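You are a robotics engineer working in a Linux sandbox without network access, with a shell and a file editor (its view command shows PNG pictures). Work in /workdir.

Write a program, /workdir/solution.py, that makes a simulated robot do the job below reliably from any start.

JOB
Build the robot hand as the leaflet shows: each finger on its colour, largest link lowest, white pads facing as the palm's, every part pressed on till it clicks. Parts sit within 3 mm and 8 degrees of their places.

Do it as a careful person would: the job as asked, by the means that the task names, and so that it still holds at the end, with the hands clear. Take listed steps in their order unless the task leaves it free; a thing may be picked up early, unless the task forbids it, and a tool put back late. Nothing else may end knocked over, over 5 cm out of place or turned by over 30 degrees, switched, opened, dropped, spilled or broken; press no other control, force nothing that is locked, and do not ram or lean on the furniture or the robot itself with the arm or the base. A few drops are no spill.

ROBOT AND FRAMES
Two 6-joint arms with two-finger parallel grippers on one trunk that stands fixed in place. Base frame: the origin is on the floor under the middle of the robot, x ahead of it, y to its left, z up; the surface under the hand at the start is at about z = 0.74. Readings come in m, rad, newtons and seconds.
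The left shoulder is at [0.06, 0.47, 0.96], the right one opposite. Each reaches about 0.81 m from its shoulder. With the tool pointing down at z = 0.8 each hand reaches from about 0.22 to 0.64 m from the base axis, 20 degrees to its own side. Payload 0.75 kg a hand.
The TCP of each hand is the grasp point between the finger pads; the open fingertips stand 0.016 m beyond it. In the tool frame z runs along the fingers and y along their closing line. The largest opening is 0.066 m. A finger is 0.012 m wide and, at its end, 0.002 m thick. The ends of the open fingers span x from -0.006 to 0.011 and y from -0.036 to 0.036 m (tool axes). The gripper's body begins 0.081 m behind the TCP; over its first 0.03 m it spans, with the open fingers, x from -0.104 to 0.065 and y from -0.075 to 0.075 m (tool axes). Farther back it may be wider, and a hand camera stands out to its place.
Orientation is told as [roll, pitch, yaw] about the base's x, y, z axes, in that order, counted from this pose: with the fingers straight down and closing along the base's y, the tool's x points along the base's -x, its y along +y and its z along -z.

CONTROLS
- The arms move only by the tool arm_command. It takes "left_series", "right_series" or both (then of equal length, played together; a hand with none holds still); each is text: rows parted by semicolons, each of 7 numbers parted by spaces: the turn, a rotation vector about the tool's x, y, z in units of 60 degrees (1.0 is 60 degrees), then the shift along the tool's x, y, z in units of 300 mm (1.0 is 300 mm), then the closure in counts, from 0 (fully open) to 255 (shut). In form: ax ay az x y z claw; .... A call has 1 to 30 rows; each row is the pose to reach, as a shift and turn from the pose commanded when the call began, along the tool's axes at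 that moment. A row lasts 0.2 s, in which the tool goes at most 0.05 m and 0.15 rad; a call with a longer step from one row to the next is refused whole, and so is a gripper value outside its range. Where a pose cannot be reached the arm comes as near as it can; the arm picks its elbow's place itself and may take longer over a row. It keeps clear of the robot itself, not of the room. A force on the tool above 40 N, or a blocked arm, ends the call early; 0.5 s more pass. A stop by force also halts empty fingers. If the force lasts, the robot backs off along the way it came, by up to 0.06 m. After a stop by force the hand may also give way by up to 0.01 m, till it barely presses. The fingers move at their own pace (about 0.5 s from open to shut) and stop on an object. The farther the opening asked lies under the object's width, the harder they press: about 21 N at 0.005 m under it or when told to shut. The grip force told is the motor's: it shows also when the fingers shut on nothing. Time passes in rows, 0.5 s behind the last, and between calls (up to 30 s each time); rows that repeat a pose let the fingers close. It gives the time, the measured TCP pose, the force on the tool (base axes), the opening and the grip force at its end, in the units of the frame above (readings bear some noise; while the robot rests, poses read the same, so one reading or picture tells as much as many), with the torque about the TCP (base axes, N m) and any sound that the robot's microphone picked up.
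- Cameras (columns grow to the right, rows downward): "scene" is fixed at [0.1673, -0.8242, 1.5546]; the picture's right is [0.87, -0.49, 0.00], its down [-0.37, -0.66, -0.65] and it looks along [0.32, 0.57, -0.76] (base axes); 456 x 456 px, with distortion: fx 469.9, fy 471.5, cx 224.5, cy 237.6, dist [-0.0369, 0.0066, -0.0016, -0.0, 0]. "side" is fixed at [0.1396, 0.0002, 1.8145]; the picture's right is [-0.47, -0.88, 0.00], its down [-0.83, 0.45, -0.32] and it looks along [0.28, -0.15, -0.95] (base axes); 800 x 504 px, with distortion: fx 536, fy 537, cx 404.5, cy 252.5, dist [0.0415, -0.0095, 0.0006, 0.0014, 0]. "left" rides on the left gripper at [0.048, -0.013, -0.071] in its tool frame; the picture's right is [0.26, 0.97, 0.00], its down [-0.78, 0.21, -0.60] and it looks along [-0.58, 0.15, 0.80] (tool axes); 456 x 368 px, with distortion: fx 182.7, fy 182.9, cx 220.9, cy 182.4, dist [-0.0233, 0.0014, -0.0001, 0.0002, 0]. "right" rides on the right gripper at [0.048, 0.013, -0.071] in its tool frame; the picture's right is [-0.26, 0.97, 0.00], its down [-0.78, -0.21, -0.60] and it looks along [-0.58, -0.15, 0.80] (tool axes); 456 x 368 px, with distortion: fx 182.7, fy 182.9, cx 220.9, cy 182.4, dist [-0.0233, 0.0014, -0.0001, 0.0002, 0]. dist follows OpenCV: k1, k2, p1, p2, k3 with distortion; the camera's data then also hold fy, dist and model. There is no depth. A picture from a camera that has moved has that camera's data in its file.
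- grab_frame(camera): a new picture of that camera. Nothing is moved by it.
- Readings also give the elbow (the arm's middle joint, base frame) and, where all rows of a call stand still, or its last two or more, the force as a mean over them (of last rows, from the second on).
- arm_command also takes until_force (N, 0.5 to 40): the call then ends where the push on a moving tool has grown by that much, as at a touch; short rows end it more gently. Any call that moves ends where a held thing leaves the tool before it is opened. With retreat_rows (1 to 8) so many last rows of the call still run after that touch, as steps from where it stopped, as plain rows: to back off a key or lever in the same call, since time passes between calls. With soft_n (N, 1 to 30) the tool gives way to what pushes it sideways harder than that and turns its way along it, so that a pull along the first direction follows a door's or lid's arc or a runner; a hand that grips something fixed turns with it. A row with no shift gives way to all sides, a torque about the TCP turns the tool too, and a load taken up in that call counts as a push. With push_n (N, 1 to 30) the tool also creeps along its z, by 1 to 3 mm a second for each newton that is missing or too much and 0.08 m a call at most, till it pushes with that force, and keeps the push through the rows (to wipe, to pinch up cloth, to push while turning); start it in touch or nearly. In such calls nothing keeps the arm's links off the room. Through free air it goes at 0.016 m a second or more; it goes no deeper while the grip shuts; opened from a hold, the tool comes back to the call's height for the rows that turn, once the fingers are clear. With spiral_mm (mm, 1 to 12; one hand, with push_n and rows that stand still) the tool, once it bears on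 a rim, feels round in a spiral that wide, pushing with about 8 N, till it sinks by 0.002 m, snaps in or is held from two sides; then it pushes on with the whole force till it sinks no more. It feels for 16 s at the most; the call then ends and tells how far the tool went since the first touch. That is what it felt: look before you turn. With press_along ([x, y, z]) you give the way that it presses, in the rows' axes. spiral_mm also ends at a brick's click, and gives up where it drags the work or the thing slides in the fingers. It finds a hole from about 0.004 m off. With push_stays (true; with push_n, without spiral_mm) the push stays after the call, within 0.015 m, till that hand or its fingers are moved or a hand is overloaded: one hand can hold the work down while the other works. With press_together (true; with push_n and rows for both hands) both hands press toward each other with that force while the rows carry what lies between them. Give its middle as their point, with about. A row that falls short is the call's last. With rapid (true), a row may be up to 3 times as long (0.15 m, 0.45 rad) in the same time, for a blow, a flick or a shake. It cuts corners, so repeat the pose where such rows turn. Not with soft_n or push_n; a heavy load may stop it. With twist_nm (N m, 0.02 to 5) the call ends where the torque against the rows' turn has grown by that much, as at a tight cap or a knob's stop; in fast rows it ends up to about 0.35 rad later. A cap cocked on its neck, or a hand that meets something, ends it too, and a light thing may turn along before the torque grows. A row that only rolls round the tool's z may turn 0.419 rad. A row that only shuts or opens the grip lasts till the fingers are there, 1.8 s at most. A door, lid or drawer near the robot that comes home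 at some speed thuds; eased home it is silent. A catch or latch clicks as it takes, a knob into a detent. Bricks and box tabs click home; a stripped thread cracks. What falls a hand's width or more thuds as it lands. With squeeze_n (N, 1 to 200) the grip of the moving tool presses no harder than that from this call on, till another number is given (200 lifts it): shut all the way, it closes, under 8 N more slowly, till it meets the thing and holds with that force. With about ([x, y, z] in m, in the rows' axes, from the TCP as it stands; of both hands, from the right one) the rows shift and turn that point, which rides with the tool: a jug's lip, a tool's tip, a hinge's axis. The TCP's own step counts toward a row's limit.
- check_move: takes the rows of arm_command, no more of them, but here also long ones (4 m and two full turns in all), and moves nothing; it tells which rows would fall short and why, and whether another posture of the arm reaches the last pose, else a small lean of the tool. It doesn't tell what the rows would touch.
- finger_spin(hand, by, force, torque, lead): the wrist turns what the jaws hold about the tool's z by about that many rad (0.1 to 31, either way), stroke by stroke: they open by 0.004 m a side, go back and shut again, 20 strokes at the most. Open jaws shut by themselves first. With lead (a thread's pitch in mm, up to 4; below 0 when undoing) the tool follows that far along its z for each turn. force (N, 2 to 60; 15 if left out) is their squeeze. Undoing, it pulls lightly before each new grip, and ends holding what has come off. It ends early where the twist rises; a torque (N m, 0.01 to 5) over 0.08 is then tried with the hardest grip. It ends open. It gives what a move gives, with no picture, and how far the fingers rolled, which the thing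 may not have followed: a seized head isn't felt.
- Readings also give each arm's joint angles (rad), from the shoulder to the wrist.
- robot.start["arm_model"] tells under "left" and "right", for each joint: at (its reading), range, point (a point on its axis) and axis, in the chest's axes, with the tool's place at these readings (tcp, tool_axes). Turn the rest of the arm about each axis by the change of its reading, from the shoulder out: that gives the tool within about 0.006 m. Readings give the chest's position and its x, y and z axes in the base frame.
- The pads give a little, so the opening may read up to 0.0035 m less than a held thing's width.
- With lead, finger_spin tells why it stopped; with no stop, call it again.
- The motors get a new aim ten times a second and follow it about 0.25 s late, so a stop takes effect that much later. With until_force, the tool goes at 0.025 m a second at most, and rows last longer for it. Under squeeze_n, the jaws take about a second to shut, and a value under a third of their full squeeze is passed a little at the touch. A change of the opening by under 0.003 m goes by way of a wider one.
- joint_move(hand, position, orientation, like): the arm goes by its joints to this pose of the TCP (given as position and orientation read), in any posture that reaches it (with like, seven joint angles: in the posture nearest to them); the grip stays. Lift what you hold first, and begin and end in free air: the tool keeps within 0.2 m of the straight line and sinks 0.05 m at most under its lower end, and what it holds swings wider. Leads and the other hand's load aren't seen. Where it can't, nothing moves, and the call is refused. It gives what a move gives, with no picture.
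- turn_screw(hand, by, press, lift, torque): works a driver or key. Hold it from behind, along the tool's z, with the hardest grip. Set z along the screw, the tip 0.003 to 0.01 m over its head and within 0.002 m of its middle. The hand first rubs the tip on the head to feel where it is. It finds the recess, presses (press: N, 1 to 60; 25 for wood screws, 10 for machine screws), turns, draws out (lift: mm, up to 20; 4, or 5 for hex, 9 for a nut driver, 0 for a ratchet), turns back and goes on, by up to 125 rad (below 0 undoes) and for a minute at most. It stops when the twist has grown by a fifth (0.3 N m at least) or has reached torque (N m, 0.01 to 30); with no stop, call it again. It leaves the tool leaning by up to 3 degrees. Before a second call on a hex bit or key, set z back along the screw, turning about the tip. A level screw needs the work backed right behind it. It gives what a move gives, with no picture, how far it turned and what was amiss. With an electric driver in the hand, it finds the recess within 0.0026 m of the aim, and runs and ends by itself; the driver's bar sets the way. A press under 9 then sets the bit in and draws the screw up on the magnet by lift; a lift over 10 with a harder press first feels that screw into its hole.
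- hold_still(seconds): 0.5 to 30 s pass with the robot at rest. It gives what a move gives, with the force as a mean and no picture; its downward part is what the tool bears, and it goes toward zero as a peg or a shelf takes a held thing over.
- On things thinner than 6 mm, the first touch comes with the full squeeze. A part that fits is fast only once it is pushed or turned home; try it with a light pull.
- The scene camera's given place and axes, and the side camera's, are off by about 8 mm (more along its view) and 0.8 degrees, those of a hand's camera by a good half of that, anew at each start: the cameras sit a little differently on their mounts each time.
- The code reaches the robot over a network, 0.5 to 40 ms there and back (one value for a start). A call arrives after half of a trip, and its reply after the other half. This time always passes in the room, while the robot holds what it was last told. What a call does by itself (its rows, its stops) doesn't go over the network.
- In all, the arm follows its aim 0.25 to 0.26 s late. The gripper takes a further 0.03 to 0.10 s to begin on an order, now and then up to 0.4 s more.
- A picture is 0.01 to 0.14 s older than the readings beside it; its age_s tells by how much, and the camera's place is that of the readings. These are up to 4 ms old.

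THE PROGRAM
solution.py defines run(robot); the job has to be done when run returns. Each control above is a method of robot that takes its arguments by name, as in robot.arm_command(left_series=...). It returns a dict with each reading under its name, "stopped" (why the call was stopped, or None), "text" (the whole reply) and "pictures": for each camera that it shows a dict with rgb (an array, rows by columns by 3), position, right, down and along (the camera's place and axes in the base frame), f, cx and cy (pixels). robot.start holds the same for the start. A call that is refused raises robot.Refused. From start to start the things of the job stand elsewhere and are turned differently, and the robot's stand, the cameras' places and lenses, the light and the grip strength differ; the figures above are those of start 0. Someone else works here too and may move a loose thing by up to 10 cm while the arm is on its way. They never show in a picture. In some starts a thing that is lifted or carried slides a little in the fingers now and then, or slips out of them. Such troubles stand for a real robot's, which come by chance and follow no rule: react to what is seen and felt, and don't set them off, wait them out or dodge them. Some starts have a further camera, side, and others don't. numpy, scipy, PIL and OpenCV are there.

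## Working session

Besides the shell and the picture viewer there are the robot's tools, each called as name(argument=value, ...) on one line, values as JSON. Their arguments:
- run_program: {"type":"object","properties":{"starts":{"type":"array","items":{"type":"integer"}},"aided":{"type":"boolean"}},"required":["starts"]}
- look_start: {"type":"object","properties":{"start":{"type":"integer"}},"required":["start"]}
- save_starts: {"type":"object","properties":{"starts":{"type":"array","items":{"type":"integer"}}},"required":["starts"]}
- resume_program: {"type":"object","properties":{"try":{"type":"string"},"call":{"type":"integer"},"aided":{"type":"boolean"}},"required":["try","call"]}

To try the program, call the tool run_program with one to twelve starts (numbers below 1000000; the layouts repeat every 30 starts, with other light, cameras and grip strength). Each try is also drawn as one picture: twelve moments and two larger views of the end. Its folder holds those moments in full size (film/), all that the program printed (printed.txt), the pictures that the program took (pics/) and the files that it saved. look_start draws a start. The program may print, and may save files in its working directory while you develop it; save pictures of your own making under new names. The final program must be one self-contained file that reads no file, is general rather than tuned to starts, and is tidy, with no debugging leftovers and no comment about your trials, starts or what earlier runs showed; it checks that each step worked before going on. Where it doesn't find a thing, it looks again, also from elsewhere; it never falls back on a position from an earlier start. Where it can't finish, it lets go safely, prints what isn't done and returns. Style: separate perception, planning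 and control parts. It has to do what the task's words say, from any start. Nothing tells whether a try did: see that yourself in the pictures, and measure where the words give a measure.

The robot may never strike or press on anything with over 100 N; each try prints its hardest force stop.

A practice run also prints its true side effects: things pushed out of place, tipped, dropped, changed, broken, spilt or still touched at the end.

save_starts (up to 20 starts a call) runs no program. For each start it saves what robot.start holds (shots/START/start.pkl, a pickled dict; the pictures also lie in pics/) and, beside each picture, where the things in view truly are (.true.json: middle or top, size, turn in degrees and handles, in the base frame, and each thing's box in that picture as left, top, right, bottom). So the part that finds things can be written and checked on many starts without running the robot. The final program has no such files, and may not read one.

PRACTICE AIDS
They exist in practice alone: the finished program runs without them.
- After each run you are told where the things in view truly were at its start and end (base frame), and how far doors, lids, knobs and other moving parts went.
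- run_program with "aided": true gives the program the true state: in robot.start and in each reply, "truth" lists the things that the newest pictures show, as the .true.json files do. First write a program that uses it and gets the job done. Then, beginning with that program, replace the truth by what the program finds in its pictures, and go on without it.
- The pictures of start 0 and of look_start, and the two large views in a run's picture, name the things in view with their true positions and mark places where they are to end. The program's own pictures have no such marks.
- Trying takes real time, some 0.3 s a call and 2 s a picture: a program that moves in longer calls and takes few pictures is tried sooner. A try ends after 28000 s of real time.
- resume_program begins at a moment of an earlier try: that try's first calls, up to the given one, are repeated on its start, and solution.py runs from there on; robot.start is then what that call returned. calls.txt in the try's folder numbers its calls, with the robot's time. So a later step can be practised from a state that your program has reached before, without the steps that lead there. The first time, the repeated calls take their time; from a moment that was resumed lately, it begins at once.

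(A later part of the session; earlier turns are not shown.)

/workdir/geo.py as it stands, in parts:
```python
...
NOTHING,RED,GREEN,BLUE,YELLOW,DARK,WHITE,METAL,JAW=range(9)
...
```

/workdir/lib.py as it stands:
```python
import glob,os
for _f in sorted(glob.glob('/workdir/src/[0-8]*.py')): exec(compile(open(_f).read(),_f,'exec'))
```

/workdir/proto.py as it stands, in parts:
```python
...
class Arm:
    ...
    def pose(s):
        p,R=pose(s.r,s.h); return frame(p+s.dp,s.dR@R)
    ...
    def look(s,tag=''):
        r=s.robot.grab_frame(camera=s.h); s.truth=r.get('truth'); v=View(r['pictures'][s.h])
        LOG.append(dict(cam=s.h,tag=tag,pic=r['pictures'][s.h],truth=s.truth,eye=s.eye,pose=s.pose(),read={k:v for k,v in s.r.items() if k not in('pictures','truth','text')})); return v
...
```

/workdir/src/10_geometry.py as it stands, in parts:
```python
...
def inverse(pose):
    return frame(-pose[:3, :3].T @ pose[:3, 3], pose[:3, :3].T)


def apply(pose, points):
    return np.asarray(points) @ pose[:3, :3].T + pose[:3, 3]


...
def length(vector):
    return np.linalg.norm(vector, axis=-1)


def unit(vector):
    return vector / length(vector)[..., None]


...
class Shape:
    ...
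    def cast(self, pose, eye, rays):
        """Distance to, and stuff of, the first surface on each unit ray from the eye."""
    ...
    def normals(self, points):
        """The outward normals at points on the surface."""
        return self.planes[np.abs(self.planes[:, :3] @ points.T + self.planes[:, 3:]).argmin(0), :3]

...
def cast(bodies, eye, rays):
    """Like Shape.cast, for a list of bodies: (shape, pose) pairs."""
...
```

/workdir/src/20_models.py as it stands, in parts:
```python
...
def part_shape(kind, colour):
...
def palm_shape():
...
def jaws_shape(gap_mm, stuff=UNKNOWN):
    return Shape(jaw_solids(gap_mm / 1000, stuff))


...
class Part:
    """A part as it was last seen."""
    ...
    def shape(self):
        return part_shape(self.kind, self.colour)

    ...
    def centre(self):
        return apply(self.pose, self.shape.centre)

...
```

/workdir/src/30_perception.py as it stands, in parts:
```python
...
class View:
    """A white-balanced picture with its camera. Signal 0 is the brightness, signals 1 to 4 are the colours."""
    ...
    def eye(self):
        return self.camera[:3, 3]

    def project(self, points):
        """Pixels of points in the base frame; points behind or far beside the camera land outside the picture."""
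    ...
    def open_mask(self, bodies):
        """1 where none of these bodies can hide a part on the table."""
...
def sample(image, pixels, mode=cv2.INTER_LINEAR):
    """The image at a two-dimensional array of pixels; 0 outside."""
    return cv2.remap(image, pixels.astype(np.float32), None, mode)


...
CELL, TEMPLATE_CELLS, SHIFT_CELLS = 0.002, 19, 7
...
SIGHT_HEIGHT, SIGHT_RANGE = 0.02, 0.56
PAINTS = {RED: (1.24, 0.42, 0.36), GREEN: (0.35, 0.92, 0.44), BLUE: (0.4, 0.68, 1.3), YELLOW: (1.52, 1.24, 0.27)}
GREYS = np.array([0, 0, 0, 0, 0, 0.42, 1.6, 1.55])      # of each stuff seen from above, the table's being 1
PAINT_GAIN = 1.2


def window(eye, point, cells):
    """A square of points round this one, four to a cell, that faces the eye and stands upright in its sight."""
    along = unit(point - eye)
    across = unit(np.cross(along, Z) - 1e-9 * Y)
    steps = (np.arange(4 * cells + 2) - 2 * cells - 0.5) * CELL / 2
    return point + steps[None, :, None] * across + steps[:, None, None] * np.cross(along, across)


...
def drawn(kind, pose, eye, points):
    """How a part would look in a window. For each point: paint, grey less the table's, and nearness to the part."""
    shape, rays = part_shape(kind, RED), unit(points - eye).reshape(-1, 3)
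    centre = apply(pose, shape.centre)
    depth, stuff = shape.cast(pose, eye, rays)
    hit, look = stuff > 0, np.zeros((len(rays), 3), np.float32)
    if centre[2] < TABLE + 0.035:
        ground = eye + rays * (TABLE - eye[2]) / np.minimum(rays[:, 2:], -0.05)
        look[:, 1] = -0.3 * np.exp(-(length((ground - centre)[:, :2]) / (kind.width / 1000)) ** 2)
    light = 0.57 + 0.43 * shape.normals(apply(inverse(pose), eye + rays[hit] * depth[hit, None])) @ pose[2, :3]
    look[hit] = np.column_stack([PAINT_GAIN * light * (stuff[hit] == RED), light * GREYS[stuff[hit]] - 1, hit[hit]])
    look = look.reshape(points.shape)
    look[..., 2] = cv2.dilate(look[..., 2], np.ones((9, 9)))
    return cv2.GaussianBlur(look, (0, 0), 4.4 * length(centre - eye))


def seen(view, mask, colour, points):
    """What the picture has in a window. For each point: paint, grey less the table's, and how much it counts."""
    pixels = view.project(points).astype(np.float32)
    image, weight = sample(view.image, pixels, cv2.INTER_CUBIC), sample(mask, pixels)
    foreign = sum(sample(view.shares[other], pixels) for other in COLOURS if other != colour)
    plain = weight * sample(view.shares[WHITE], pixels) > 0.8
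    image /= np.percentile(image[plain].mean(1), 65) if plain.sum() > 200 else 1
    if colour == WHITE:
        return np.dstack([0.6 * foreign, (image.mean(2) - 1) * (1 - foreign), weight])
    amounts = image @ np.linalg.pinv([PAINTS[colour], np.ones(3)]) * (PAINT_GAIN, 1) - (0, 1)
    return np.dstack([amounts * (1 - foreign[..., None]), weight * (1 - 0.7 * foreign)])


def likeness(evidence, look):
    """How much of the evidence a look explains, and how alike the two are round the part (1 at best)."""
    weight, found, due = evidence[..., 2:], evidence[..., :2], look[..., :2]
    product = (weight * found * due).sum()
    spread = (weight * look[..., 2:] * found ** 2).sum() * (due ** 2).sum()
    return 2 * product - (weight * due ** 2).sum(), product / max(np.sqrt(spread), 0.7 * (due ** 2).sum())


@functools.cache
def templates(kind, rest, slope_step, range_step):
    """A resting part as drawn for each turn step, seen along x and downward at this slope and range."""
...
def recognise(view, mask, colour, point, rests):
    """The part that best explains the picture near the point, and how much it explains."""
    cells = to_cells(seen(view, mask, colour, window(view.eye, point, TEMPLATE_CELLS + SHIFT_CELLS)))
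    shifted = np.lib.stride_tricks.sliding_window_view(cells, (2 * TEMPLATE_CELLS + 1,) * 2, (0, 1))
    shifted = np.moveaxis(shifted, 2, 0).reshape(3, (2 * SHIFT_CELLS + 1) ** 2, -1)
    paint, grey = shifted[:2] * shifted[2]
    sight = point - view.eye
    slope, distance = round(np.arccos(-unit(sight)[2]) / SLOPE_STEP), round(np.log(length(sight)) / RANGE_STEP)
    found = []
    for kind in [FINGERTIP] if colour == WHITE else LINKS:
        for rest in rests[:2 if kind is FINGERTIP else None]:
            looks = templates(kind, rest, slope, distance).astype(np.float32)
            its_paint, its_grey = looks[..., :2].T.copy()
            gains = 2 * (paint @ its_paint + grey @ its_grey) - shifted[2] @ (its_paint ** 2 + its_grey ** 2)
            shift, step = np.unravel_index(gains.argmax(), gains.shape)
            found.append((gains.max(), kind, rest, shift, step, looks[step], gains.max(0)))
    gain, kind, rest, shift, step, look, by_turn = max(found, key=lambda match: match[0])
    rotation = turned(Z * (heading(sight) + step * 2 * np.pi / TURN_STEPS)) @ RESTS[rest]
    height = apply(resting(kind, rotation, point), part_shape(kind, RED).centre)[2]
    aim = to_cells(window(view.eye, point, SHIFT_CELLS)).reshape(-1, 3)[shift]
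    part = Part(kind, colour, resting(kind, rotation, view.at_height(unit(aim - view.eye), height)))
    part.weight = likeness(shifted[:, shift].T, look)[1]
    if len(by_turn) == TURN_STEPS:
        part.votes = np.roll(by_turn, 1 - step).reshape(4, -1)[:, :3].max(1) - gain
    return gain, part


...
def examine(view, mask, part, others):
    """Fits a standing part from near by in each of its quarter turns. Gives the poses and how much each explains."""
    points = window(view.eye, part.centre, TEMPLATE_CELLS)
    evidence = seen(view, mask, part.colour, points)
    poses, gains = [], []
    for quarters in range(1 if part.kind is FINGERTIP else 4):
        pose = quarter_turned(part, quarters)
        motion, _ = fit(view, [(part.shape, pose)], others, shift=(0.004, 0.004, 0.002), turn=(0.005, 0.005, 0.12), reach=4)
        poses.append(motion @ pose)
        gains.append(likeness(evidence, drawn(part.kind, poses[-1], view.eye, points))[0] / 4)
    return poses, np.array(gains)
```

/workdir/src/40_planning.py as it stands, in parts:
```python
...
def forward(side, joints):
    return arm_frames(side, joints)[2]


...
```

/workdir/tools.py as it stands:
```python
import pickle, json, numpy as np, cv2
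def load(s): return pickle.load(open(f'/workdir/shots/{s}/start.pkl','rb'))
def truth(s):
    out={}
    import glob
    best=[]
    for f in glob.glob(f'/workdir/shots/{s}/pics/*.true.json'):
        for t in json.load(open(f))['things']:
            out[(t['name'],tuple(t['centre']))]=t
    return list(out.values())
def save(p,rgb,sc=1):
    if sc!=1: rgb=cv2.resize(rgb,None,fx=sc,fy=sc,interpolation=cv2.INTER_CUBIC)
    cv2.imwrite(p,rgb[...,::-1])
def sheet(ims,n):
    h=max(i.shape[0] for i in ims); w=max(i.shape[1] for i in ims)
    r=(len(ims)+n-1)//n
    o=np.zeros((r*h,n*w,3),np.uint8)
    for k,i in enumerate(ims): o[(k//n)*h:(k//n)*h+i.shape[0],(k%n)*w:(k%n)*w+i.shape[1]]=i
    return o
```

View /workdir/v/a.png

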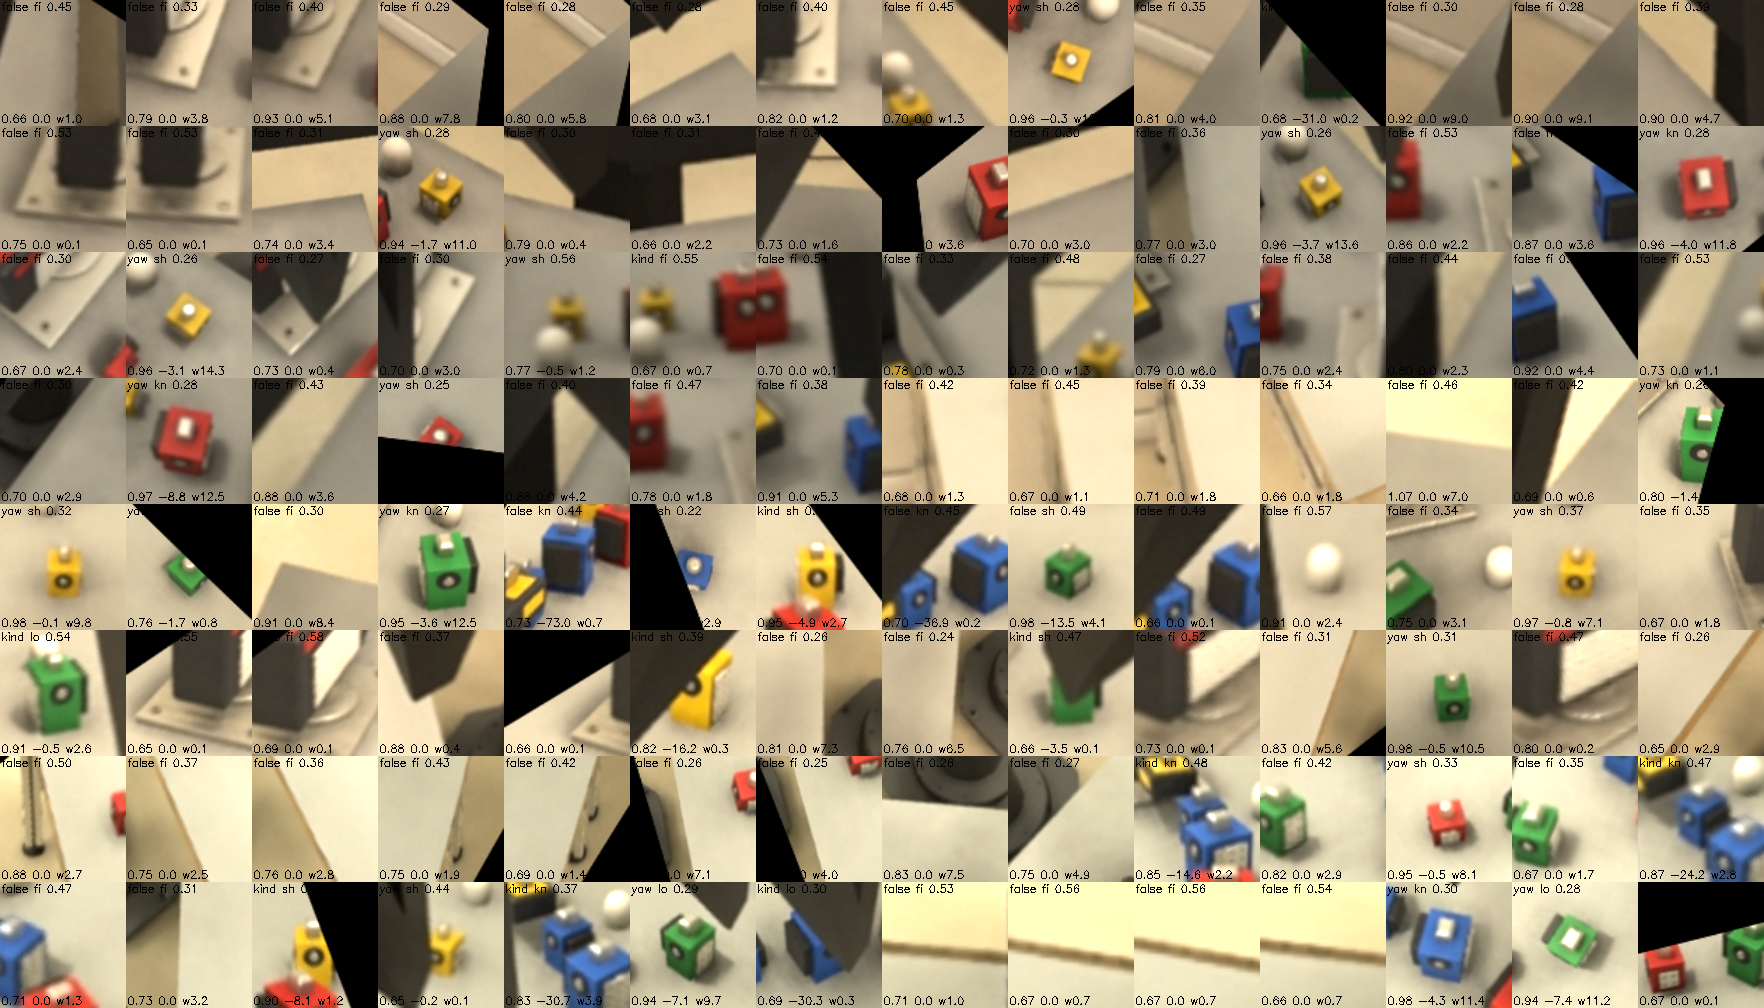

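```bash
cd /workdir; python - <<'E'
p='src/30_perception.py'; s=open(p).read()
s=s.replace('''    product = (weight * found * due).sum()
    spread = (weight * look[..., 2:] * found ** 2).sum() * (due ** 2).sum()
    return 2 * product - (weight * due ** 2).sum(), product / max(np.sqrt(spread), 0.7 * (due ** 2).sum())
''','''    near = weight * look[..., 2:]
    energy = (look[..., 2:] * due ** 2).sum()
    spread = max(np.sqrt((near * found ** 2).sum() * energy), 0.7 * energy)
    return (weight * due * (2 * found - due)).sum(), (near * found * due).sum() / spread
''').replace("np.ones((9, 9)))","cv2.getStructuringElement(cv2.MORPH_ELLIPSE, (19, 19)))")
open(p,'w').write(s)
E
cat > t25.py <<'E'
from lib import *; from tools import *; import time,sys
np.set_printoptions(linewidth=200,suppress=True,precision=1)
cal=pickle.load(open('cal.pkl','rb')); KN={k.name:k for k in LAYERS}; ims=[]
def show(e): return np.clip((e[...,:1]/PAINT_GAIN*np.array(PAINTS[GREEN])+e[...,1:2]+1)*150,0,255).astype(np.uint8)
for s,h,i,kn,col,T in pickle.load(open('fits.pkl','rb')):
    if kn=='knuckle': continue
    err,palm,lf,V=cal[s]; _,_,q,eye,pic=[v for v in V if v[:2]==(h,i)][0]; Tt=forward(h,q+err[h]); v=View(pic,Tt@eye); fx=[(jaws_shape(66),Tt),(palm_shape(),palm)]; m=v.open_mask(fx)
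    p=Part(KN[kn],col,T); ps,g=examine(v,m,p,fx); w=window(v.eye,p.centre,19); print(g-g[0],end=' ')
    ims.append(np.vstack([show(seen(v,m,col,w)),show(drawn(p.kind,ps[0],v.eye,w)),show(drawn(p.kind,ps[2],v.eye,w))]))
save('v/a.png',sheet(ims,14),1.7)
E
python t25.py
```

```text
[  0.  -33.2  -7.6 -27.4] [  0.  -25.7  -8.9 -24. ] [  0.  -11.4   3.1  -4.6] [   0.  -108.1  -29.5  -93.6] [  0.  -43.3 -13.4 -28.2] [  0.  -16.9 -10.6 -32.9] [  0.   -6.   -9.8 -20.5] [   0.  -135.9  -28.2  -85.9] [  0.  -21.  -25.5 -19.4] [  0.  -81.4 -29.7 -58.7] [  0.  -36.5   1.6 -18.8] [  0.  -60.1  -5.7 -94.9] [  0.  -77.1 -27.9 -58.7] [  0.  -59.9  -2.4 -60.8] [  0.  -32.4   0.6 -29.2] [  0.  -35.9   5.8 -52.5] [  0.  -97.   -3.8 -92.4] [  0.  -59.4 -19.7 -94.7] [  0.   -9.8 -15.4 -24.7] [  0.  -36.8  -1.8 -23.1] [  0.  -15.2 -28.8 -24.1] [  0.  -25.5 -11.4 -25.6] [  0.  -72.4 -18.9 -85.1] [   0.   -75.3  -22.8 -103.7] [  0.  -31.3  -1.8 -35.3] [  0.  -16.8  -5.5 -29.7] [  0.  -77.8 -19.5 -88.6] 
```

View /workdir/v/a.png

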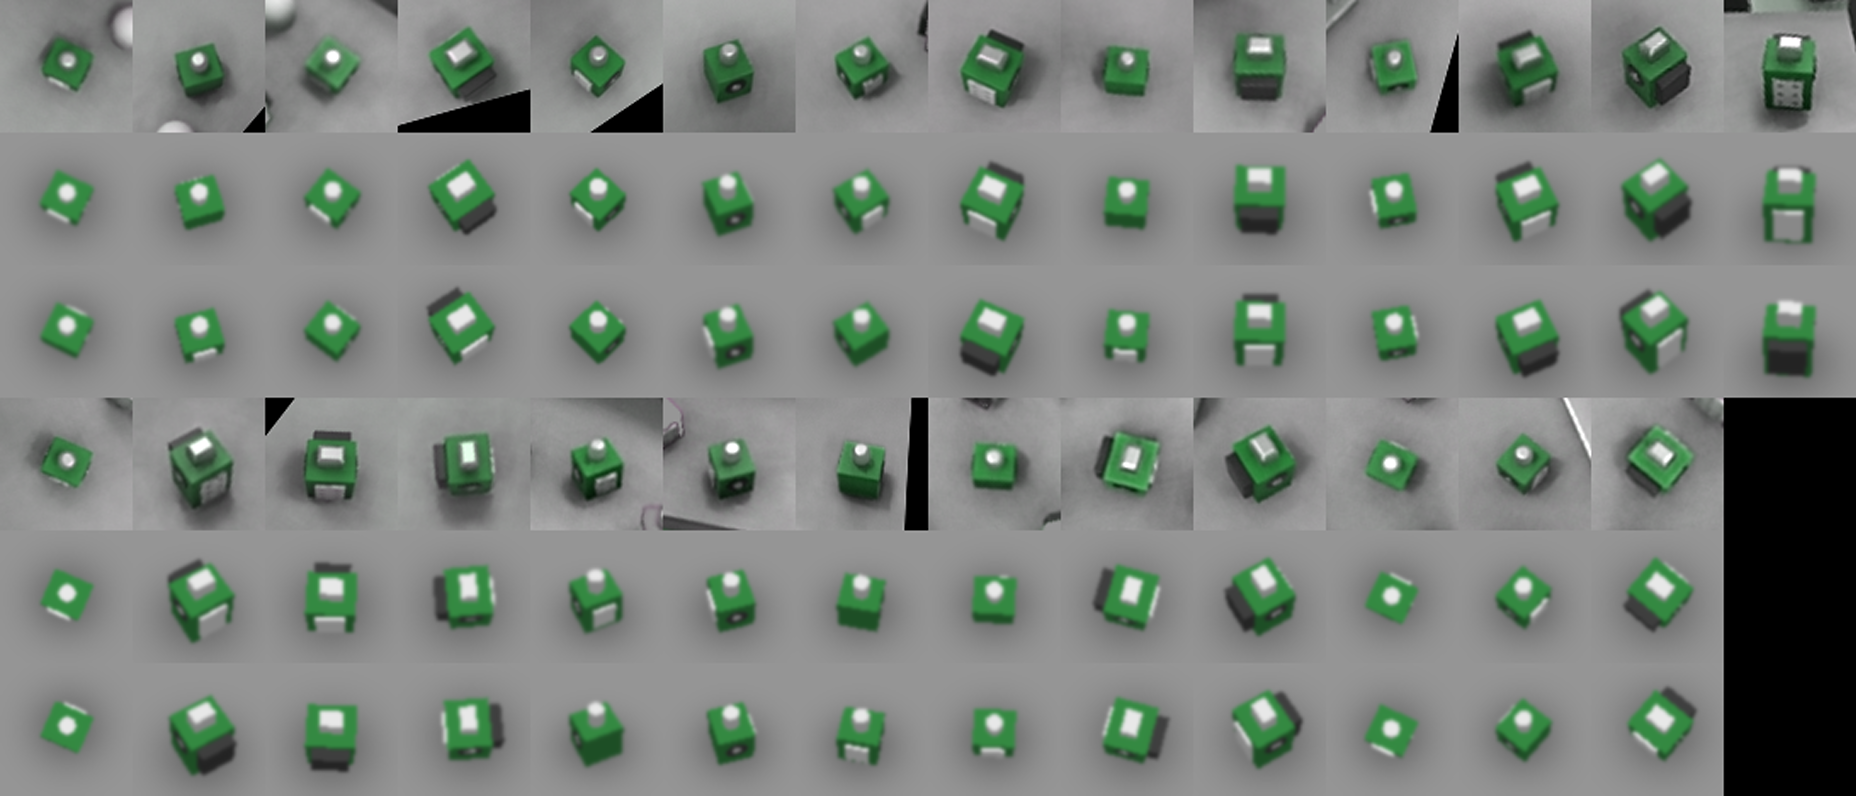

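```bash
cd /workdir; cat > t26.py <<'E'
from lib import *; from tools import *; import time,sys
np.set_printoptions(linewidth=200,suppress=True,precision=2)
cal=pickle.load(open('cal.pkl','rb')); KN={k.name:k for k in LAYERS}; D=[]
for s,h,i,kn,col,T in pickle.load(open('fits.pkl','rb')):
    err,palm,lf,V=cal[s]; _,_,q,eye,pic=[v for v in V if v[:2]==(h,i)][0]; Tt=forward(h,q+err[h]); v=View(pic,Tt@eye); fx=[(jaws_shape(66),Tt),(palm_shape(),palm)]; m=v.open_mask(fx)
    p=Part(KN[kn],col,T); ps,g=examine(v,m,p,fx); p.pose=ps[0]; w=window(v.eye,p.centre,19); e=seen(v,m,col,w)
    rays=unit(w-v.eye).reshape(-1,3); d,st=part_shape(p.kind,RED).cast(p.pose,v.eye,rays); pts=apply(inverse(p.pose),v.eye+rays*np.minimum(d,9)[:,None]); top=p.shape.normals(pts)[:,2]>.5
    gr=v.eye+rays*(TABLE-v.eye[2])/rays[:,2:]; r=length((gr-p.centre)[:,:2])/(p.kind.width/1000)
    B=[(st==k)&(top==t) for k in (RED,DARK,WHITE,METAL) for t in (0,1)]+[(st==0)*np.exp(-r**2),(st==0)*np.exp(-r),(st==RED)*(~top)*(pts[:,2]/p.kind.height*1000-.5)]
    D.append((np.array(B,np.float32).T.reshape(78,78,-1).copy(),e,length(p.centre-v.eye),col,s))
for sg in (2,2.6,3.2,3.8,4.4):
    A=np.vstack([(cv2.GaussianBlur(B,(0,0),sg*d)*e[...,2:]).reshape(-1,B.shape[2]) for B,e,d,c,s in D]); b=np.vstack([(e[...,:2]*e[...,2:]).reshape(-1,2) for B,e,d,c,s in D])
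    x,res,_,_=np.linalg.lstsq(A,b,rcond=None); print(sg,res,x[:,0],x[:,1])
for key in (3,4):
  for c in set(d[key] for d in D):
    A=np.vstack([(cv2.GaussianBlur(d[0],(0,0),3*d[2])*d[1][...,2:]).reshape(-1,11) for d in D if d[key]==c]); b=np.vstack([(d[1][...,:2]*d[1][...,2:]).reshape(-1,2) for d in D if d[key]==c])
    x=np.linalg.lstsq(A,b,rcond=None)[0]; print(key,c,x[:2,0],x[:,1])
E
python t26.py
```

```text
2 [1823.36 5302.65] [0.49 0.86 0.06 0.08 0.03 0.21 0.3  0.08 0.03 0.01 0.35] [-0.89 -0.85 -0.73 -0.65 -0.3  -0.3  -0.6   0.2  -0.55  0.16 -0.08]
2.6 [1499.16 4984.54] [0.51 0.87 0.05 0.07 0.02 0.17 0.29 0.06 0.02 0.02 0.34] [-0.91 -0.86 -0.73 -0.65 -0.29 -0.25 -0.61  0.24 -0.54  0.16 -0.07]
3.2 [1321.28 4823.3 ] [0.52 0.89 0.04 0.06 0.01 0.14 0.27 0.04 0.01 0.02 0.35] [-0.93 -0.87 -0.73 -0.64 -0.29 -0.21 -0.62  0.27 -0.52  0.15 -0.06]
3.8 [1202.55 4726.13] [0.53 0.9  0.03 0.05 0.01 0.1  0.26 0.03 0.   0.02 0.35] [-0.94 -0.88 -0.73 -0.64 -0.29 -0.18 -0.63  0.29 -0.51  0.15 -0.05]
4.4 [1120.77 4668.04] [ 0.54  0.91  0.02  0.04 -0.    0.07  0.24  0.01 -0.    0.03  0.35] [-0.95 -0.89 -0.73 -0.64 -0.28 -0.15 -0.63  0.32 -0.51  0.14 -0.04]
3 1 [0.53 0.93] [-0.96 -0.89 -0.73 -0.63 -0.33 -0.32 -0.64  0.29 -0.59  0.21 -0.11]
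3 2 [0.52 0.82] [-0.9  -0.83 -0.72 -0.65 -0.41 -0.35 -0.57  0.23 -0.51  0.16  0.02]
3 3 [0.42 0.91] [-0.86 -0.92 -0.77 -0.64 -0.14  0.14 -0.63  0.23 -0.51  0.08 -0.21]
3 4 [0.57 0.94] [-0.96 -0.83 -0.77 -0.7  -0.75 -0.28 -0.7   0.32 -0.46  0.09 -0.09]
4 0 [0.57 0.94] [-0.95 -0.91 -0.76 -0.66 -0.37 -0.38 -0.69  0.23 -0.47  0.07 -0.12]
4 3 [0.55 0.84] [-0.89 -0.89 -0.71 -0.69 -0.21 -0.23 -0.52  0.09 -0.44  0.05 -0.05]
4 6 [0.51 0.94] [-0.95 -0.85 -0.76 -0.63 -0.19 -0.   -0.61  0.35 -0.48  0.12 -0.04]
4 9 [0.45 0.87] [-0.93 -0.85 -0.74 -0.59 -0.37 -0.12 -0.7   0.37 -0.8   0.39 -0.09]
4 18 [0.47 0.8 ] [-0.89 -0.85 -0.69 -0.64 -0.36 -0.42 -0.63  0.25 -0.62  0.27 -0.06]
```

```bash
cd /workdir; python - <<'E'
p='src/30_perception.py'; s=open(p).read()
s=s.replace('''PAINTS = {RED: (1.24, 0.42, 0.36), GREEN: (0.35, 0.92, 0.44), BLUE: (0.4, 0.68, 1.3), YELLOW: (1.52, 1.24, 0.27)}
GREYS = np.array([0, 0, 0, 0, 0, 0.42, 1.6, 1.55])      # of each stuff seen from above, the table's being 1
PAINT_GAIN = 1.2
''','''PAINTS = {RED: (1.03, 0.35, 0.3), GREEN: (0.28, 0.74, 0.35), BLUE: (0.33, 0.57, 1.08), YELLOW: (1.27, 1.03, 0.22)}
# Paint and grey of each stuff, on a flank and on top; the table's grey is 1.
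SHADES = {RED: ((0.53, 0.07), (0.9, 0.12)), DARK: ((0.02, 0.27), (0.04, 0.36)), WHITE: ((0, 0.74), (0.05, 1.0)),
          METAL: ((0.22, 0.45), (0, 1.3))}
''')
a=s.index("    hit, look = stuff > 0"); b=s.index("    look = look.reshape(points.shape)")
s=s[:a]+'''    look = np.zeros((len(rays), 3), np.float32)
    if centre[2] < TABLE + 0.035:
        ground = eye + rays * (TABLE - eye[2]) / np.minimum(rays[:, 2:], -0.05)
        look[:, 1] = -0.42 * np.exp(-(length((ground - centre)[:, :2]) / (kind.width / 1000)) ** 2)
    for made_of, (flank, top) in SHADES.items():
        hit = stuff == made_of
        up = shape.normals(apply(inverse(pose), eye + rays[hit] * depth[hit, None])) @ pose[2, :3]
        look[hit, :2] = flank + np.outer(up * (2.5 if kind is FINGERTIP else 1), np.subtract(top, flank)) - (0, 1)
    look[:, 2] = stuff > 0
'''+s[b:]
s=s.replace(" * (PAINT_GAIN, 1) - (0, 1)"," - (0, 1)").replace("4.4 * length","4 * length")
open(p,'w').write(s)
E
sed -i 's/if st!=.ok. and p.share>.65/if st!="ok" and p.share>.7/' t22.py; export OMP_NUM_THREADS=1 OPENBLAS_NUM_THREADS=1; time python t22.py
```

```text
0 seen [13 12 10 12  8 14  8  9 13  9  9 13 10  8  8 11]
3 seen [14 10 14  7 11 14 12 12 14  9 14  7  7 13 12 11]
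9 seen [12 14  8 11 11  9 12 10  3  8  4  9  5 12  7  8]
18 seen [14 15 17 13  7 15  8 16 10 13  8 11 15 18  1 13]
6 seen [15  9 14  9 17 19 15 17 12 13 11  7  9 13 12 10]
time 0.4605861453449025 0.3585803508758545
knuckle ok 220 pos [ 5.6 11.6] share [51.2 81.  96.7 98.  98.9] vote [-86.4 -50.4 -34.  -13.3]
knuckle yaw 6 pos [ 4.1 16.3] share [54.2 64.3 90.2 96.9 97. ] vote [-31.1 -19.3  -2.9  -0.8]
knuckle kind 5 pos [18.9 25.1] share [73.1 75.4 80.  82.5 82.8] vote [-18.8 -16.8 -11.6  -5.3]
knuckle false 4 pos [30.6 52.4] share [52.1 54.7 67.6 86.7 92. ] vote [-45.6 -36.3 -14.4  -6.5]
  examine 55 [52. 55.] ok margins [-58.2 -29.8 -12.1  -1.2] bad [] yaw [0.6 2.6 6.3]
long link ok 247 pos [3.7 9. ] share [51.8 82.9 96.4 97.8 98.7] vote [-37.3 -30.1 -17.6  -6.2]
long link yaw 10 pos [ 5.1 11.3] share [60.3 66.7 91.1 94.5 95.5] vote [-6.4 -5.8 -2.1 -0.1]
long link kind 6 pos [ 6.8 13.2] share [66.4 67.1 71.6 86.6 95.3] vote [-18.7 -18.3  -8.9  -6. ]
  examine 40 [38. 38.] ok margins [-38.9 -16.1  -6.4  -0.3] bad [-1.9 -0.2] yaw [0.6 2.5 6.4]
short link ok 204 pos [ 5.3 14.1] share [57.3 92.2 96.8 98.  98.8] vote [-18.2 -11.7  -5.4  -0.9]
short link yaw 22 pos [ 5.4 11.3] share [65.9 71.4 95.7 97.1 98.2] vote [-5.6 -1.8 -0.7 -0.2]
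short link kind 8 pos [ 9.9 19.1] share [55.1 57.4 74.7 90.1 93.5] vote [-12.2  -7.6  -3.1  -0.7]
short link false 3 pos [32.8 52.7] share [77.3 80.9 95.6 97.7 98.2] vote [-7.4 -7.  -5.4 -2.8]
  examine 47 [40. 44.] ok margins [-15.8  -4.7  -1.2  -0.1] bad [-5.2 -1.4 -0. ] yaw [ 1.7  3.3 11.3]
fingertip ok 216 pos [ 5.4 14. ] share [50.8 65.6 80.  89.1 95.2] vote [0. 0. 0. 0.]
fingertip kind 21 pos [24.8 27. ] share [50.4 51.  55.8 64.5 67.2] vote [0. 0. 0. 0.]
fingertip false 286 pos [100.5 264.3] share [50.  51.7 60.  73.1 86.2] vote [0. 0. 0. 0.]
real	1m51.195s
user	1m48.178s
sys	0m1.066s
```

View /workdir/v/a.png

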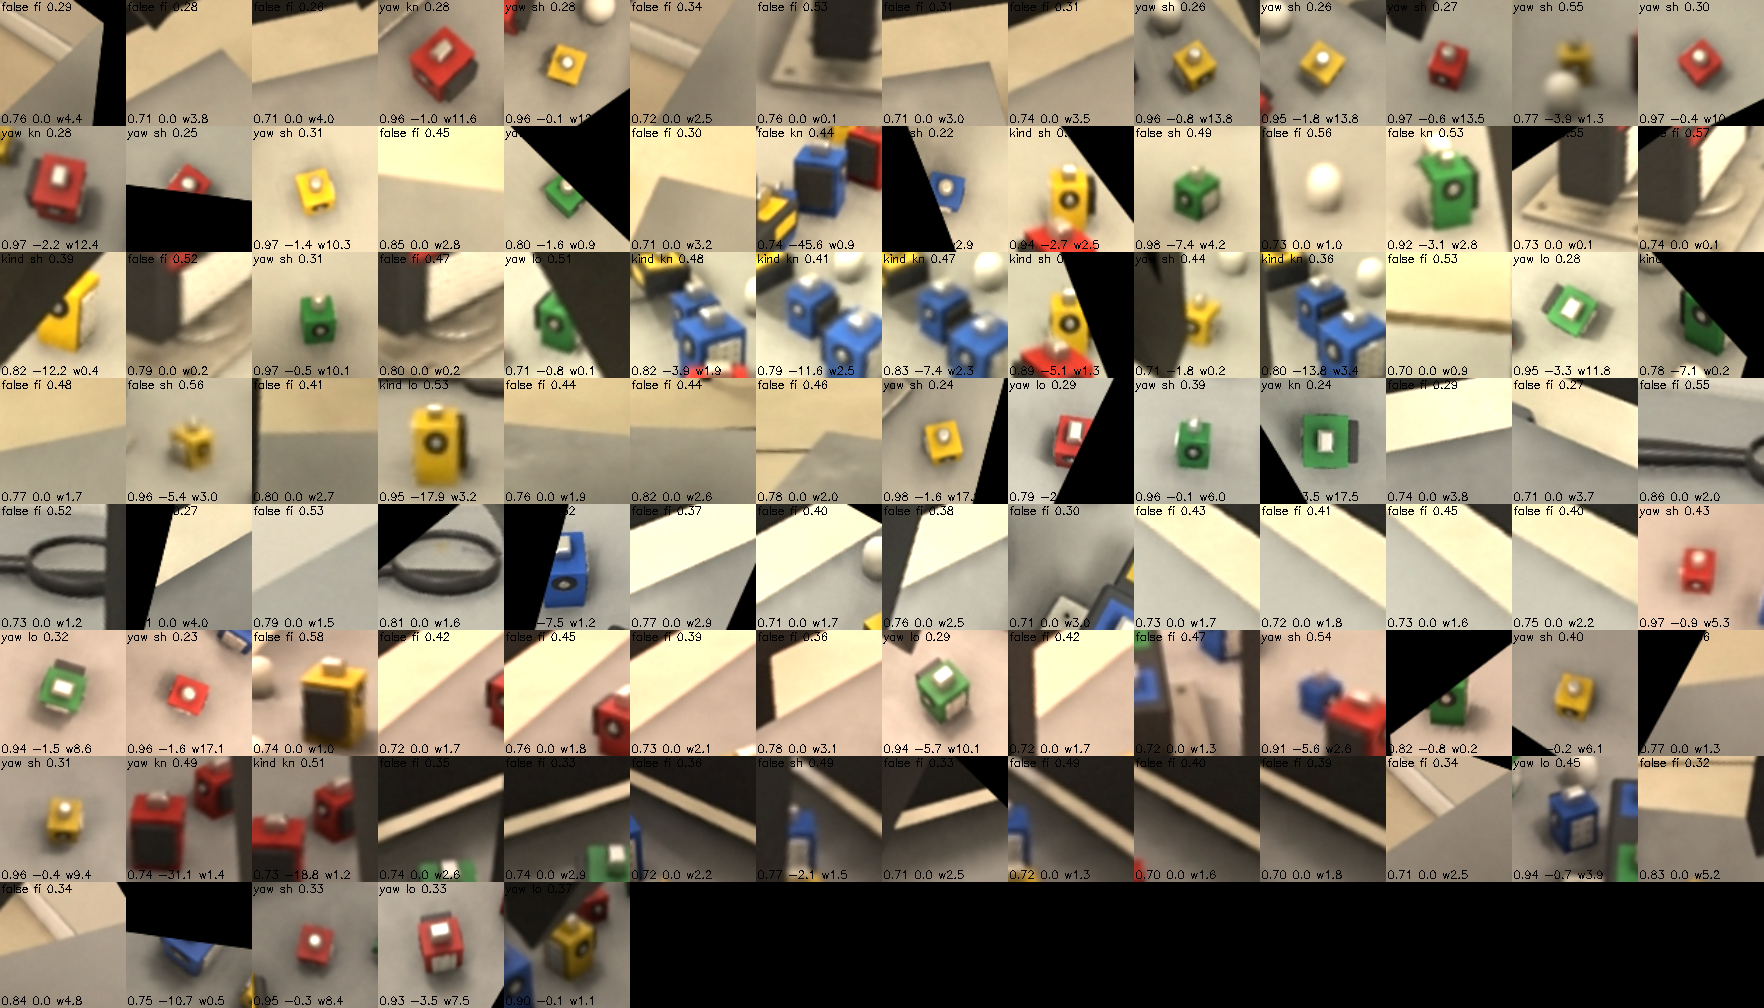

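```bash
cd /workdir; cat > t27.py <<'E'
from lib import *; from tools import *; import time,sys
np.set_printoptions(linewidth=200,suppress=True,precision=2)
cal=pickle.load(open('cal.pkl','rb')); D=[]; ims=[]
def show(e): return np.clip((e[...,:1]*np.array(PAINTS[GREEN])+e[...,1:2]+1)*150,0,255).astype(np.uint8)
for s in (0,3,9,18,6):
    err,palm,lf,V=cal[s]; tr=[t for t in truth(s) if t['name']=='fingertip']; n=0
    for h,i,q,eye,pic in V:
        Tt=forward(h,q+err[h]); v=View(pic,Tt@eye); fx=[(jaws_shape(66),Tt),(palm_shape(),palm)]; m=v.open_mask(fx)
        for t in tr:
            c=np.array(t['centre'])
            if length(c-v.eye)>.33 or sample(m,v.project(window(v.eye,c,8))).min()<1: continue
            _,p=recognise(v,m,WHITE,c+.005*Z,[0]); p.pose=examine(v,m,p,fx)[0][0]; w=window(v.eye,p.centre,19); e=seen(v,m,WHITE,w)
            rays=unit(w-v.eye).reshape(-1,3); d,st=p.shape.cast(p.pose,v.eye,rays); pts=apply(inverse(p.pose),v.eye+rays*np.minimum(d,9)[:,None]); up=p.shape.normals(pts)[:,2]; hit=st>0
            gr=v.eye+rays*(TABLE-v.eye[2])/rays[:,2:]; r=length((gr-p.centre)[:,:2])/.024
            D.append((cv2.GaussianBlur(np.array([hit,hit*up,hit*pts[:,2]/.03,~hit*np.exp(-r**2)],np.float32).T.reshape(78,78,-1).copy(),(0,0),4*length(c-v.eye)),e,s)); n+=1
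            if n<6: ims.append(np.vstack([show(e),show(drawn(p.kind,p.pose,v.eye,w))]))
for c in (0,3,9,18,6,None):
    A=np.vstack([(d[0]*d[1][...,2:]).reshape(-1,4) for d in D if c in(None,d[2])]); b=np.vstack([(d[1][...,:2]*d[1][...,2:]).reshape(-1,2) for d in D if c in(None,d[2])])
    print(c,np.linalg.lstsq(A,b,rcond=None)[0][:,1])
save('v/a.png',sheet(ims,13),1.7)
E
python t27.py
```

```text
0 [-0.66  0.54  0.67 -0.3 ]
3 [-0.55  0.23  0.85 -0.32]
9 [-0.53  0.51  0.51 -0.35]
18 [-0.67  0.46  0.78 -0.25]
6 [-0.56  0.17  0.98 -0.29]
None [-0.6   0.41  0.73 -0.3 ]
```

View /workdir/v/a.png

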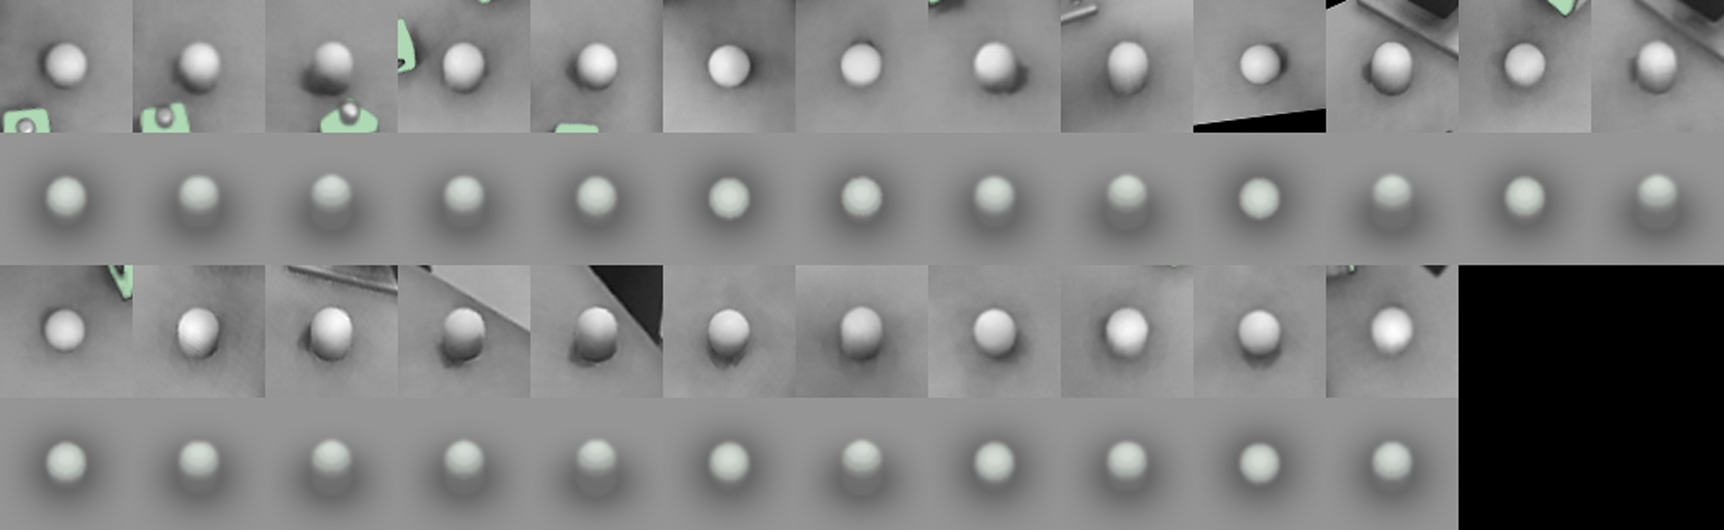

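```bash
cd /workdir; python - <<'E'
p='src/30_perception.py'; s=open(p).read()
a=s.index("    look = np.zeros((len(rays), 3), np.float32)"); b=s.index("    look = look.reshape(points.shape)")
s=s[:a]+'''    look = np.zeros((len(rays), 3), np.float32)
    if centre[2] < TABLE + 0.035:
        ground = eye + rays * (TABLE - eye[2]) / np.minimum(rays[:, 2:], -0.05)
        look[:, 1] = -0.38 * np.exp(-(length((ground - centre)[:, :2]) / (kind.width / 1000)) ** 2)
    hit = stuff > 0
    surface = eye + rays[hit] * depth[hit, None]
    up = shape.normals(apply(inverse(pose), surface)) @ pose[2, :3]
    if kind is FINGERTIP:
        look[hit, 1] = 0.4 * up + 24 * (surface[:, 2] - centre[2]) - 0.24
    else:
        flank, top = np.array([SHADES.get(made_of, SHADES[RED]) for made_of in range(UNKNOWN)])[stuff[hit]].swapaxes(0, 1)
        look[hit, :2] = flank + up[:, None] * (top - flank) - (0, 1)
    look[hit, 2] = 1
'''+s[b:]
a=s.index("def likeness("); b=s.index("@functools.cache\ndef templates")
s=s[:a]+'''def explained(evidence, look):
    """By how much a look brings down the squared error of the evidence."""
    return (evidence[..., 2:] * look[..., :2] * (2 * evidence[..., :2] - look[..., :2])).sum()


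def likeness(evidence, look):
    """How alike evidence and look are round the part, a slope of the light apart: 1 at best."""
    root = np.sqrt(evidence[..., 2] * look[..., 2]).reshape(-1, 1)
    slopes = np.column_stack([np.ones(len(root)), np.indices(look.shape[:2]).reshape(2, -1).T]) * root
    both = np.dstack([evidence[..., :2], look[..., :2]]).reshape(-1, 4) * root
    found, due = np.split(both - slopes @ np.linalg.lstsq(slopes, both, rcond=None)[0], 2, axis=1)
    spread = max(np.sqrt((found ** 2).sum() * (due ** 2).sum()), 0.7 * (due ** 2).sum(), 1e-9)
    return (found * due).sum() / spread * np.sqrt((root ** 2).sum() / look[..., 2].sum())


'''+s[b:]
s=s.replace("gains.append(likeness(evidence, drawn(part.kind, poses[-1], view.eye, points))[0] / 4)","gains.append(explained(evidence, drawn(part.kind, poses[-1], view.eye, points)) / 4)")
s=s.replace("    part.weight = likeness(shifted[:, shift].T, look)[1]\n","    part.weight = likeness(*[cells.reshape(size, size, 3) for cells in (shifted[:, shift].T, look)])\n")
s=s.replace("    shifted = np.lib.stride_tricks.sliding_window_view(cells, (2 * TEMPLATE_CELLS + 1,) * 2, (0, 1))\n    shifted = np.moveaxis(shifted, 2, 0).reshape(3, (2 * SHIFT_CELLS + 1) ** 2, -1)\n","    size = 2 * TEMPLATE_CELLS + 1\n    shifted = np.lib.stride_tricks.sliding_window_view(cells, (size, size), (0, 1))\n    shifted = np.moveaxis(shifted, 2, 0).reshape(3, -1, size * size)\n")
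open(p,'w').write(s)
E
sed -i 's/if st!="ok" and p.share>.7/if st in("false","kind") and p.share>.62 or st=="ok" and p.share<.7 and p.free>.9/' t22.py; export OMP_NUM_THREADS=1 OPENBLAS_NUM_THREADS=1; time python t22.py
```

```text
0 seen [13 12 10 11  8 14  8  9 12  9  8 12 10  8  7 11]
3 seen [14 11 14  7 11 14 12 12 14  9 14  9  7 13 12 11]
9 seen [12 14  9 11 11 11 13 10  3  9  4  9  5 12  9  8]
18 seen [14 15 18 13  7 15  9 16 10 13  9 10 15 18  1 11]
6 seen [15 10 14  9 17 19 15 18 13 13 11  7  9 13 12 10]
time 0.4198699053596048 0.3323169946670532
knuckle ok 220 pos [ 5.6 11.5] share [52.3 75.4 92.3 95.8 97.7] vote [-85.2 -50.2 -34.1 -14. ]
knuckle yaw 8 pos [4.8 6.8] share [50.6 53.9 67.6 93.4 93.6] vote [-14.1 -10.2  -2.7  -0.8]
knuckle kind 2 pos [18.4 21.1] share [52.1 52.3 53.1 53.9 54.1] vote [-8.4 -7.9 -6.  -4. ]
knuckle false 2 pos [34.4 38.3] share [62.5 64.6 72.9 81.3 83.4] vote [-40.2 -36.5 -21.5  -6.6]
  examine 55 [52. 55.] ok margins [-58.1 -30.5 -12.7  -1.2] bad [] yaw [0.6 2.6 6.3]
long link ok 252 pos [3.8 9.1] share [50.8 71.  92.8 95.7 97.6] vote [-36.7 -30.  -17.6  -6.2]
long link yaw 13 pos [ 5.7 16.8] share [51.7 56.5 75.9 89.2 91.8] vote [-10.1  -6.2  -1.1  -0.1]
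long link kind 8 pos [ 7.  19.8] share [51.7 52.9 58.3 72.5 90.2] vote [-18.3 -17.8  -6.9  -5. ]
  examine 40 [37. 38.] ok margins [-36.  -16.6  -6.4  -0.5] bad [-1.9 -0.4] yaw [0.8 3.6 6.4]
short link ok 209 pos [ 5.3 13.5] share [51.2 81.5 94.6 96.7 97.6] vote [-18.2 -11.7  -5.4  -0.8]
short link yaw 24 pos [ 5.  11.2] share [57.4 64.8 92.7 94.9 97.4] vote [-5.3 -1.9 -0.5 -0.1]
short link kind 8 pos [ 9.9 19.1] share [55.  57.3 64.3 72.7 83.4] vote [-12.4  -7.7  -3.2  -0.7]
short link false 4 pos [31.9 33.4] share [50.4 55.6 79.7 95.1 96.6] vote [-7.2 -6.7 -4.5 -1.3]
  examine 47 [40. 44.] ok margins [-16.1  -4.7  -1.2  -0.1] bad [-5.2 -1.4 -0. ] yaw [ 1.7  3.3 11.3]
fingertip ok 214 pos [ 4.9 13.7] share [51.9 66.3 91.4 96.  98.5] vote [0. 0. 0. 0.]
fingertip false 14 pos [ 90.3 256.7] share [50.3 50.4 53.7 65.8 88.1] vote [0. 0. 0. 0.]
real	1m40.489s
user	1m38.874s
sys	0m0.707s
```

View /workdir/v/a.png

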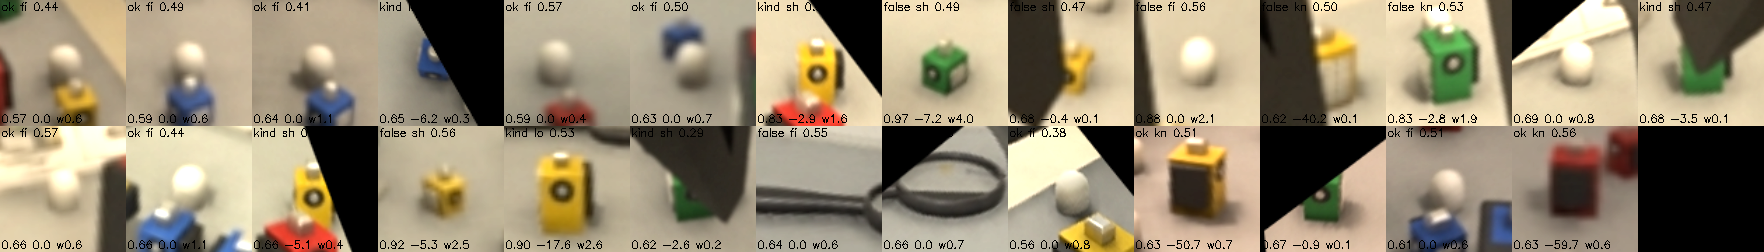

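```bash
cd /workdir; python - <<'E'
from tools import *
np.set_printoptions(linewidth=200,suppress=True,precision=3)
S=[load(s) for s in range(30)]
print(np.ptp([s['chest position'] for s in S],axis=0) if 'chest position' in S[0] else S[0].keys())
print([ (j['range']) for j in S[0]['arm_model']['right']['joints']] if 'joints' in S[0]['arm_model']['right'] else S[0]['arm_model']['right'])
print(truth(0)[0],truth(0)[5]); print([len(truth(s)) for s in range(30)])
print(np.array([min(t['centre'][0] for t in truth(s)) for s in range(30)]))
import pickle
P=pickle.load(open('palms.pkl','rb')); print(type(P),P[0][0])
M=pickle.load(open('runs/006_start0/moves.pkl','rb')); print(M[-1][-1])
E
cat runs/006_start0/printed.txt | cut -c1-330 | grep -i -E "snap|spiral|stop|felt" | head
```

```text
[0.001 0.001 0.   ]
{'at': [0.48084, 0.19949, 0.0, 1.41197, 0.0, 1.54636, 0.4777], 'range': [[-3.05433, 3.05433], [-1.81514, 1.22173], [0.0, 0.0], [0.03491, 3.10669], [-3.05433, 3.05433], [-1.8326, 2.19911], [-3.05433, 3.05433]], 'point': [[0.06, -0.47, -0.0481], [0.06, -0.47, 0.0], [0.06, -0.47, 0.0], [0.1645, -0.4155, 0.2822], [0.3416, -0.3231, 0.2741], [0.4302, -0.2768, 0.27], [0.4287, -0.2776, 0.1653]], 'axis': [[0.0, 0.0, 1.0], [-0.4625, 0.8866, 0.0], [0.0, 0.0, 0.0], [-0.4625, 0.8866, 0.0], [0.8859, 0.4622, -0.0408], [-0.4625, 0.8866, 0.0], [-0.0144, -0.0075, -0.9999]], 'slides': [False, False, False, False, False, False, False], 'tcp': [0.4274, -0.2783, 0.0703], 'tool_axes': [[-0.9999, -0.0023, 0.0136], [-0.0024, 1.0, -0.0074], [-0.0136, -0.0075, -0.9999]]}
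{'name': 'red knuckle', 'centre': [0.316, -0.108, 0.768], 'size': [0.035, 0.039, 0.057], 'yaw': 91.0, 'tilt': 0, 'foot_top_z': [0.74, 0.797], 'box': [18, 2, 75, 46]} {'name': 'green long link', 'centre': [0.268, -0.248, 0.763], 'size': [0.028, 0.034, 0.047], 'yaw': -65.0, 'tilt': 0, 'foot_top_z': [0.74, 0.787]}
[16, 16, 16, 16, 16, 16, 16, 16, 16, 16, 16, 16, 16, 16, 16, 16, 16, 16, 16, 16, 16, 16, 16, 16, 16, 16, 16, 16, 16, 16]
[0.25  0.295 0.306 0.309 0.265 0.268 0.25  0.304 0.244 0.308 0.209 0.266 0.226 0.298 0.304 0.239 0.245 0.238 0.238 0.252 0.255 0.314 0.247 0.248 0.278 0.303 0.21  0.218 0.212 0.258]
<class 'dict'> [[ 0.001  1.     0.001  0.425]
 [-1.     0.001 -0.003 -0.16 ]
 [-0.003 -0.001  1.     0.742]
 [ 0.     0.     0.     1.   ]]
    41.6 ['the right tool went since the first touch: [0.0003, -0.0002, -0.006]', 'heard: snap', 'stopped in row 5 (right hand): it sank and bears again, or is held from two sides; the commanded pose is now the measured one'] [-2.1, -0.4, 4.5] 0.0344Traceback (most recent call last):
  File "<stdin>", line 10, in <module>
FileNotFoundError: [Errno 2] No such file or directory: 'runs/006_start0/moves.pkl'
```

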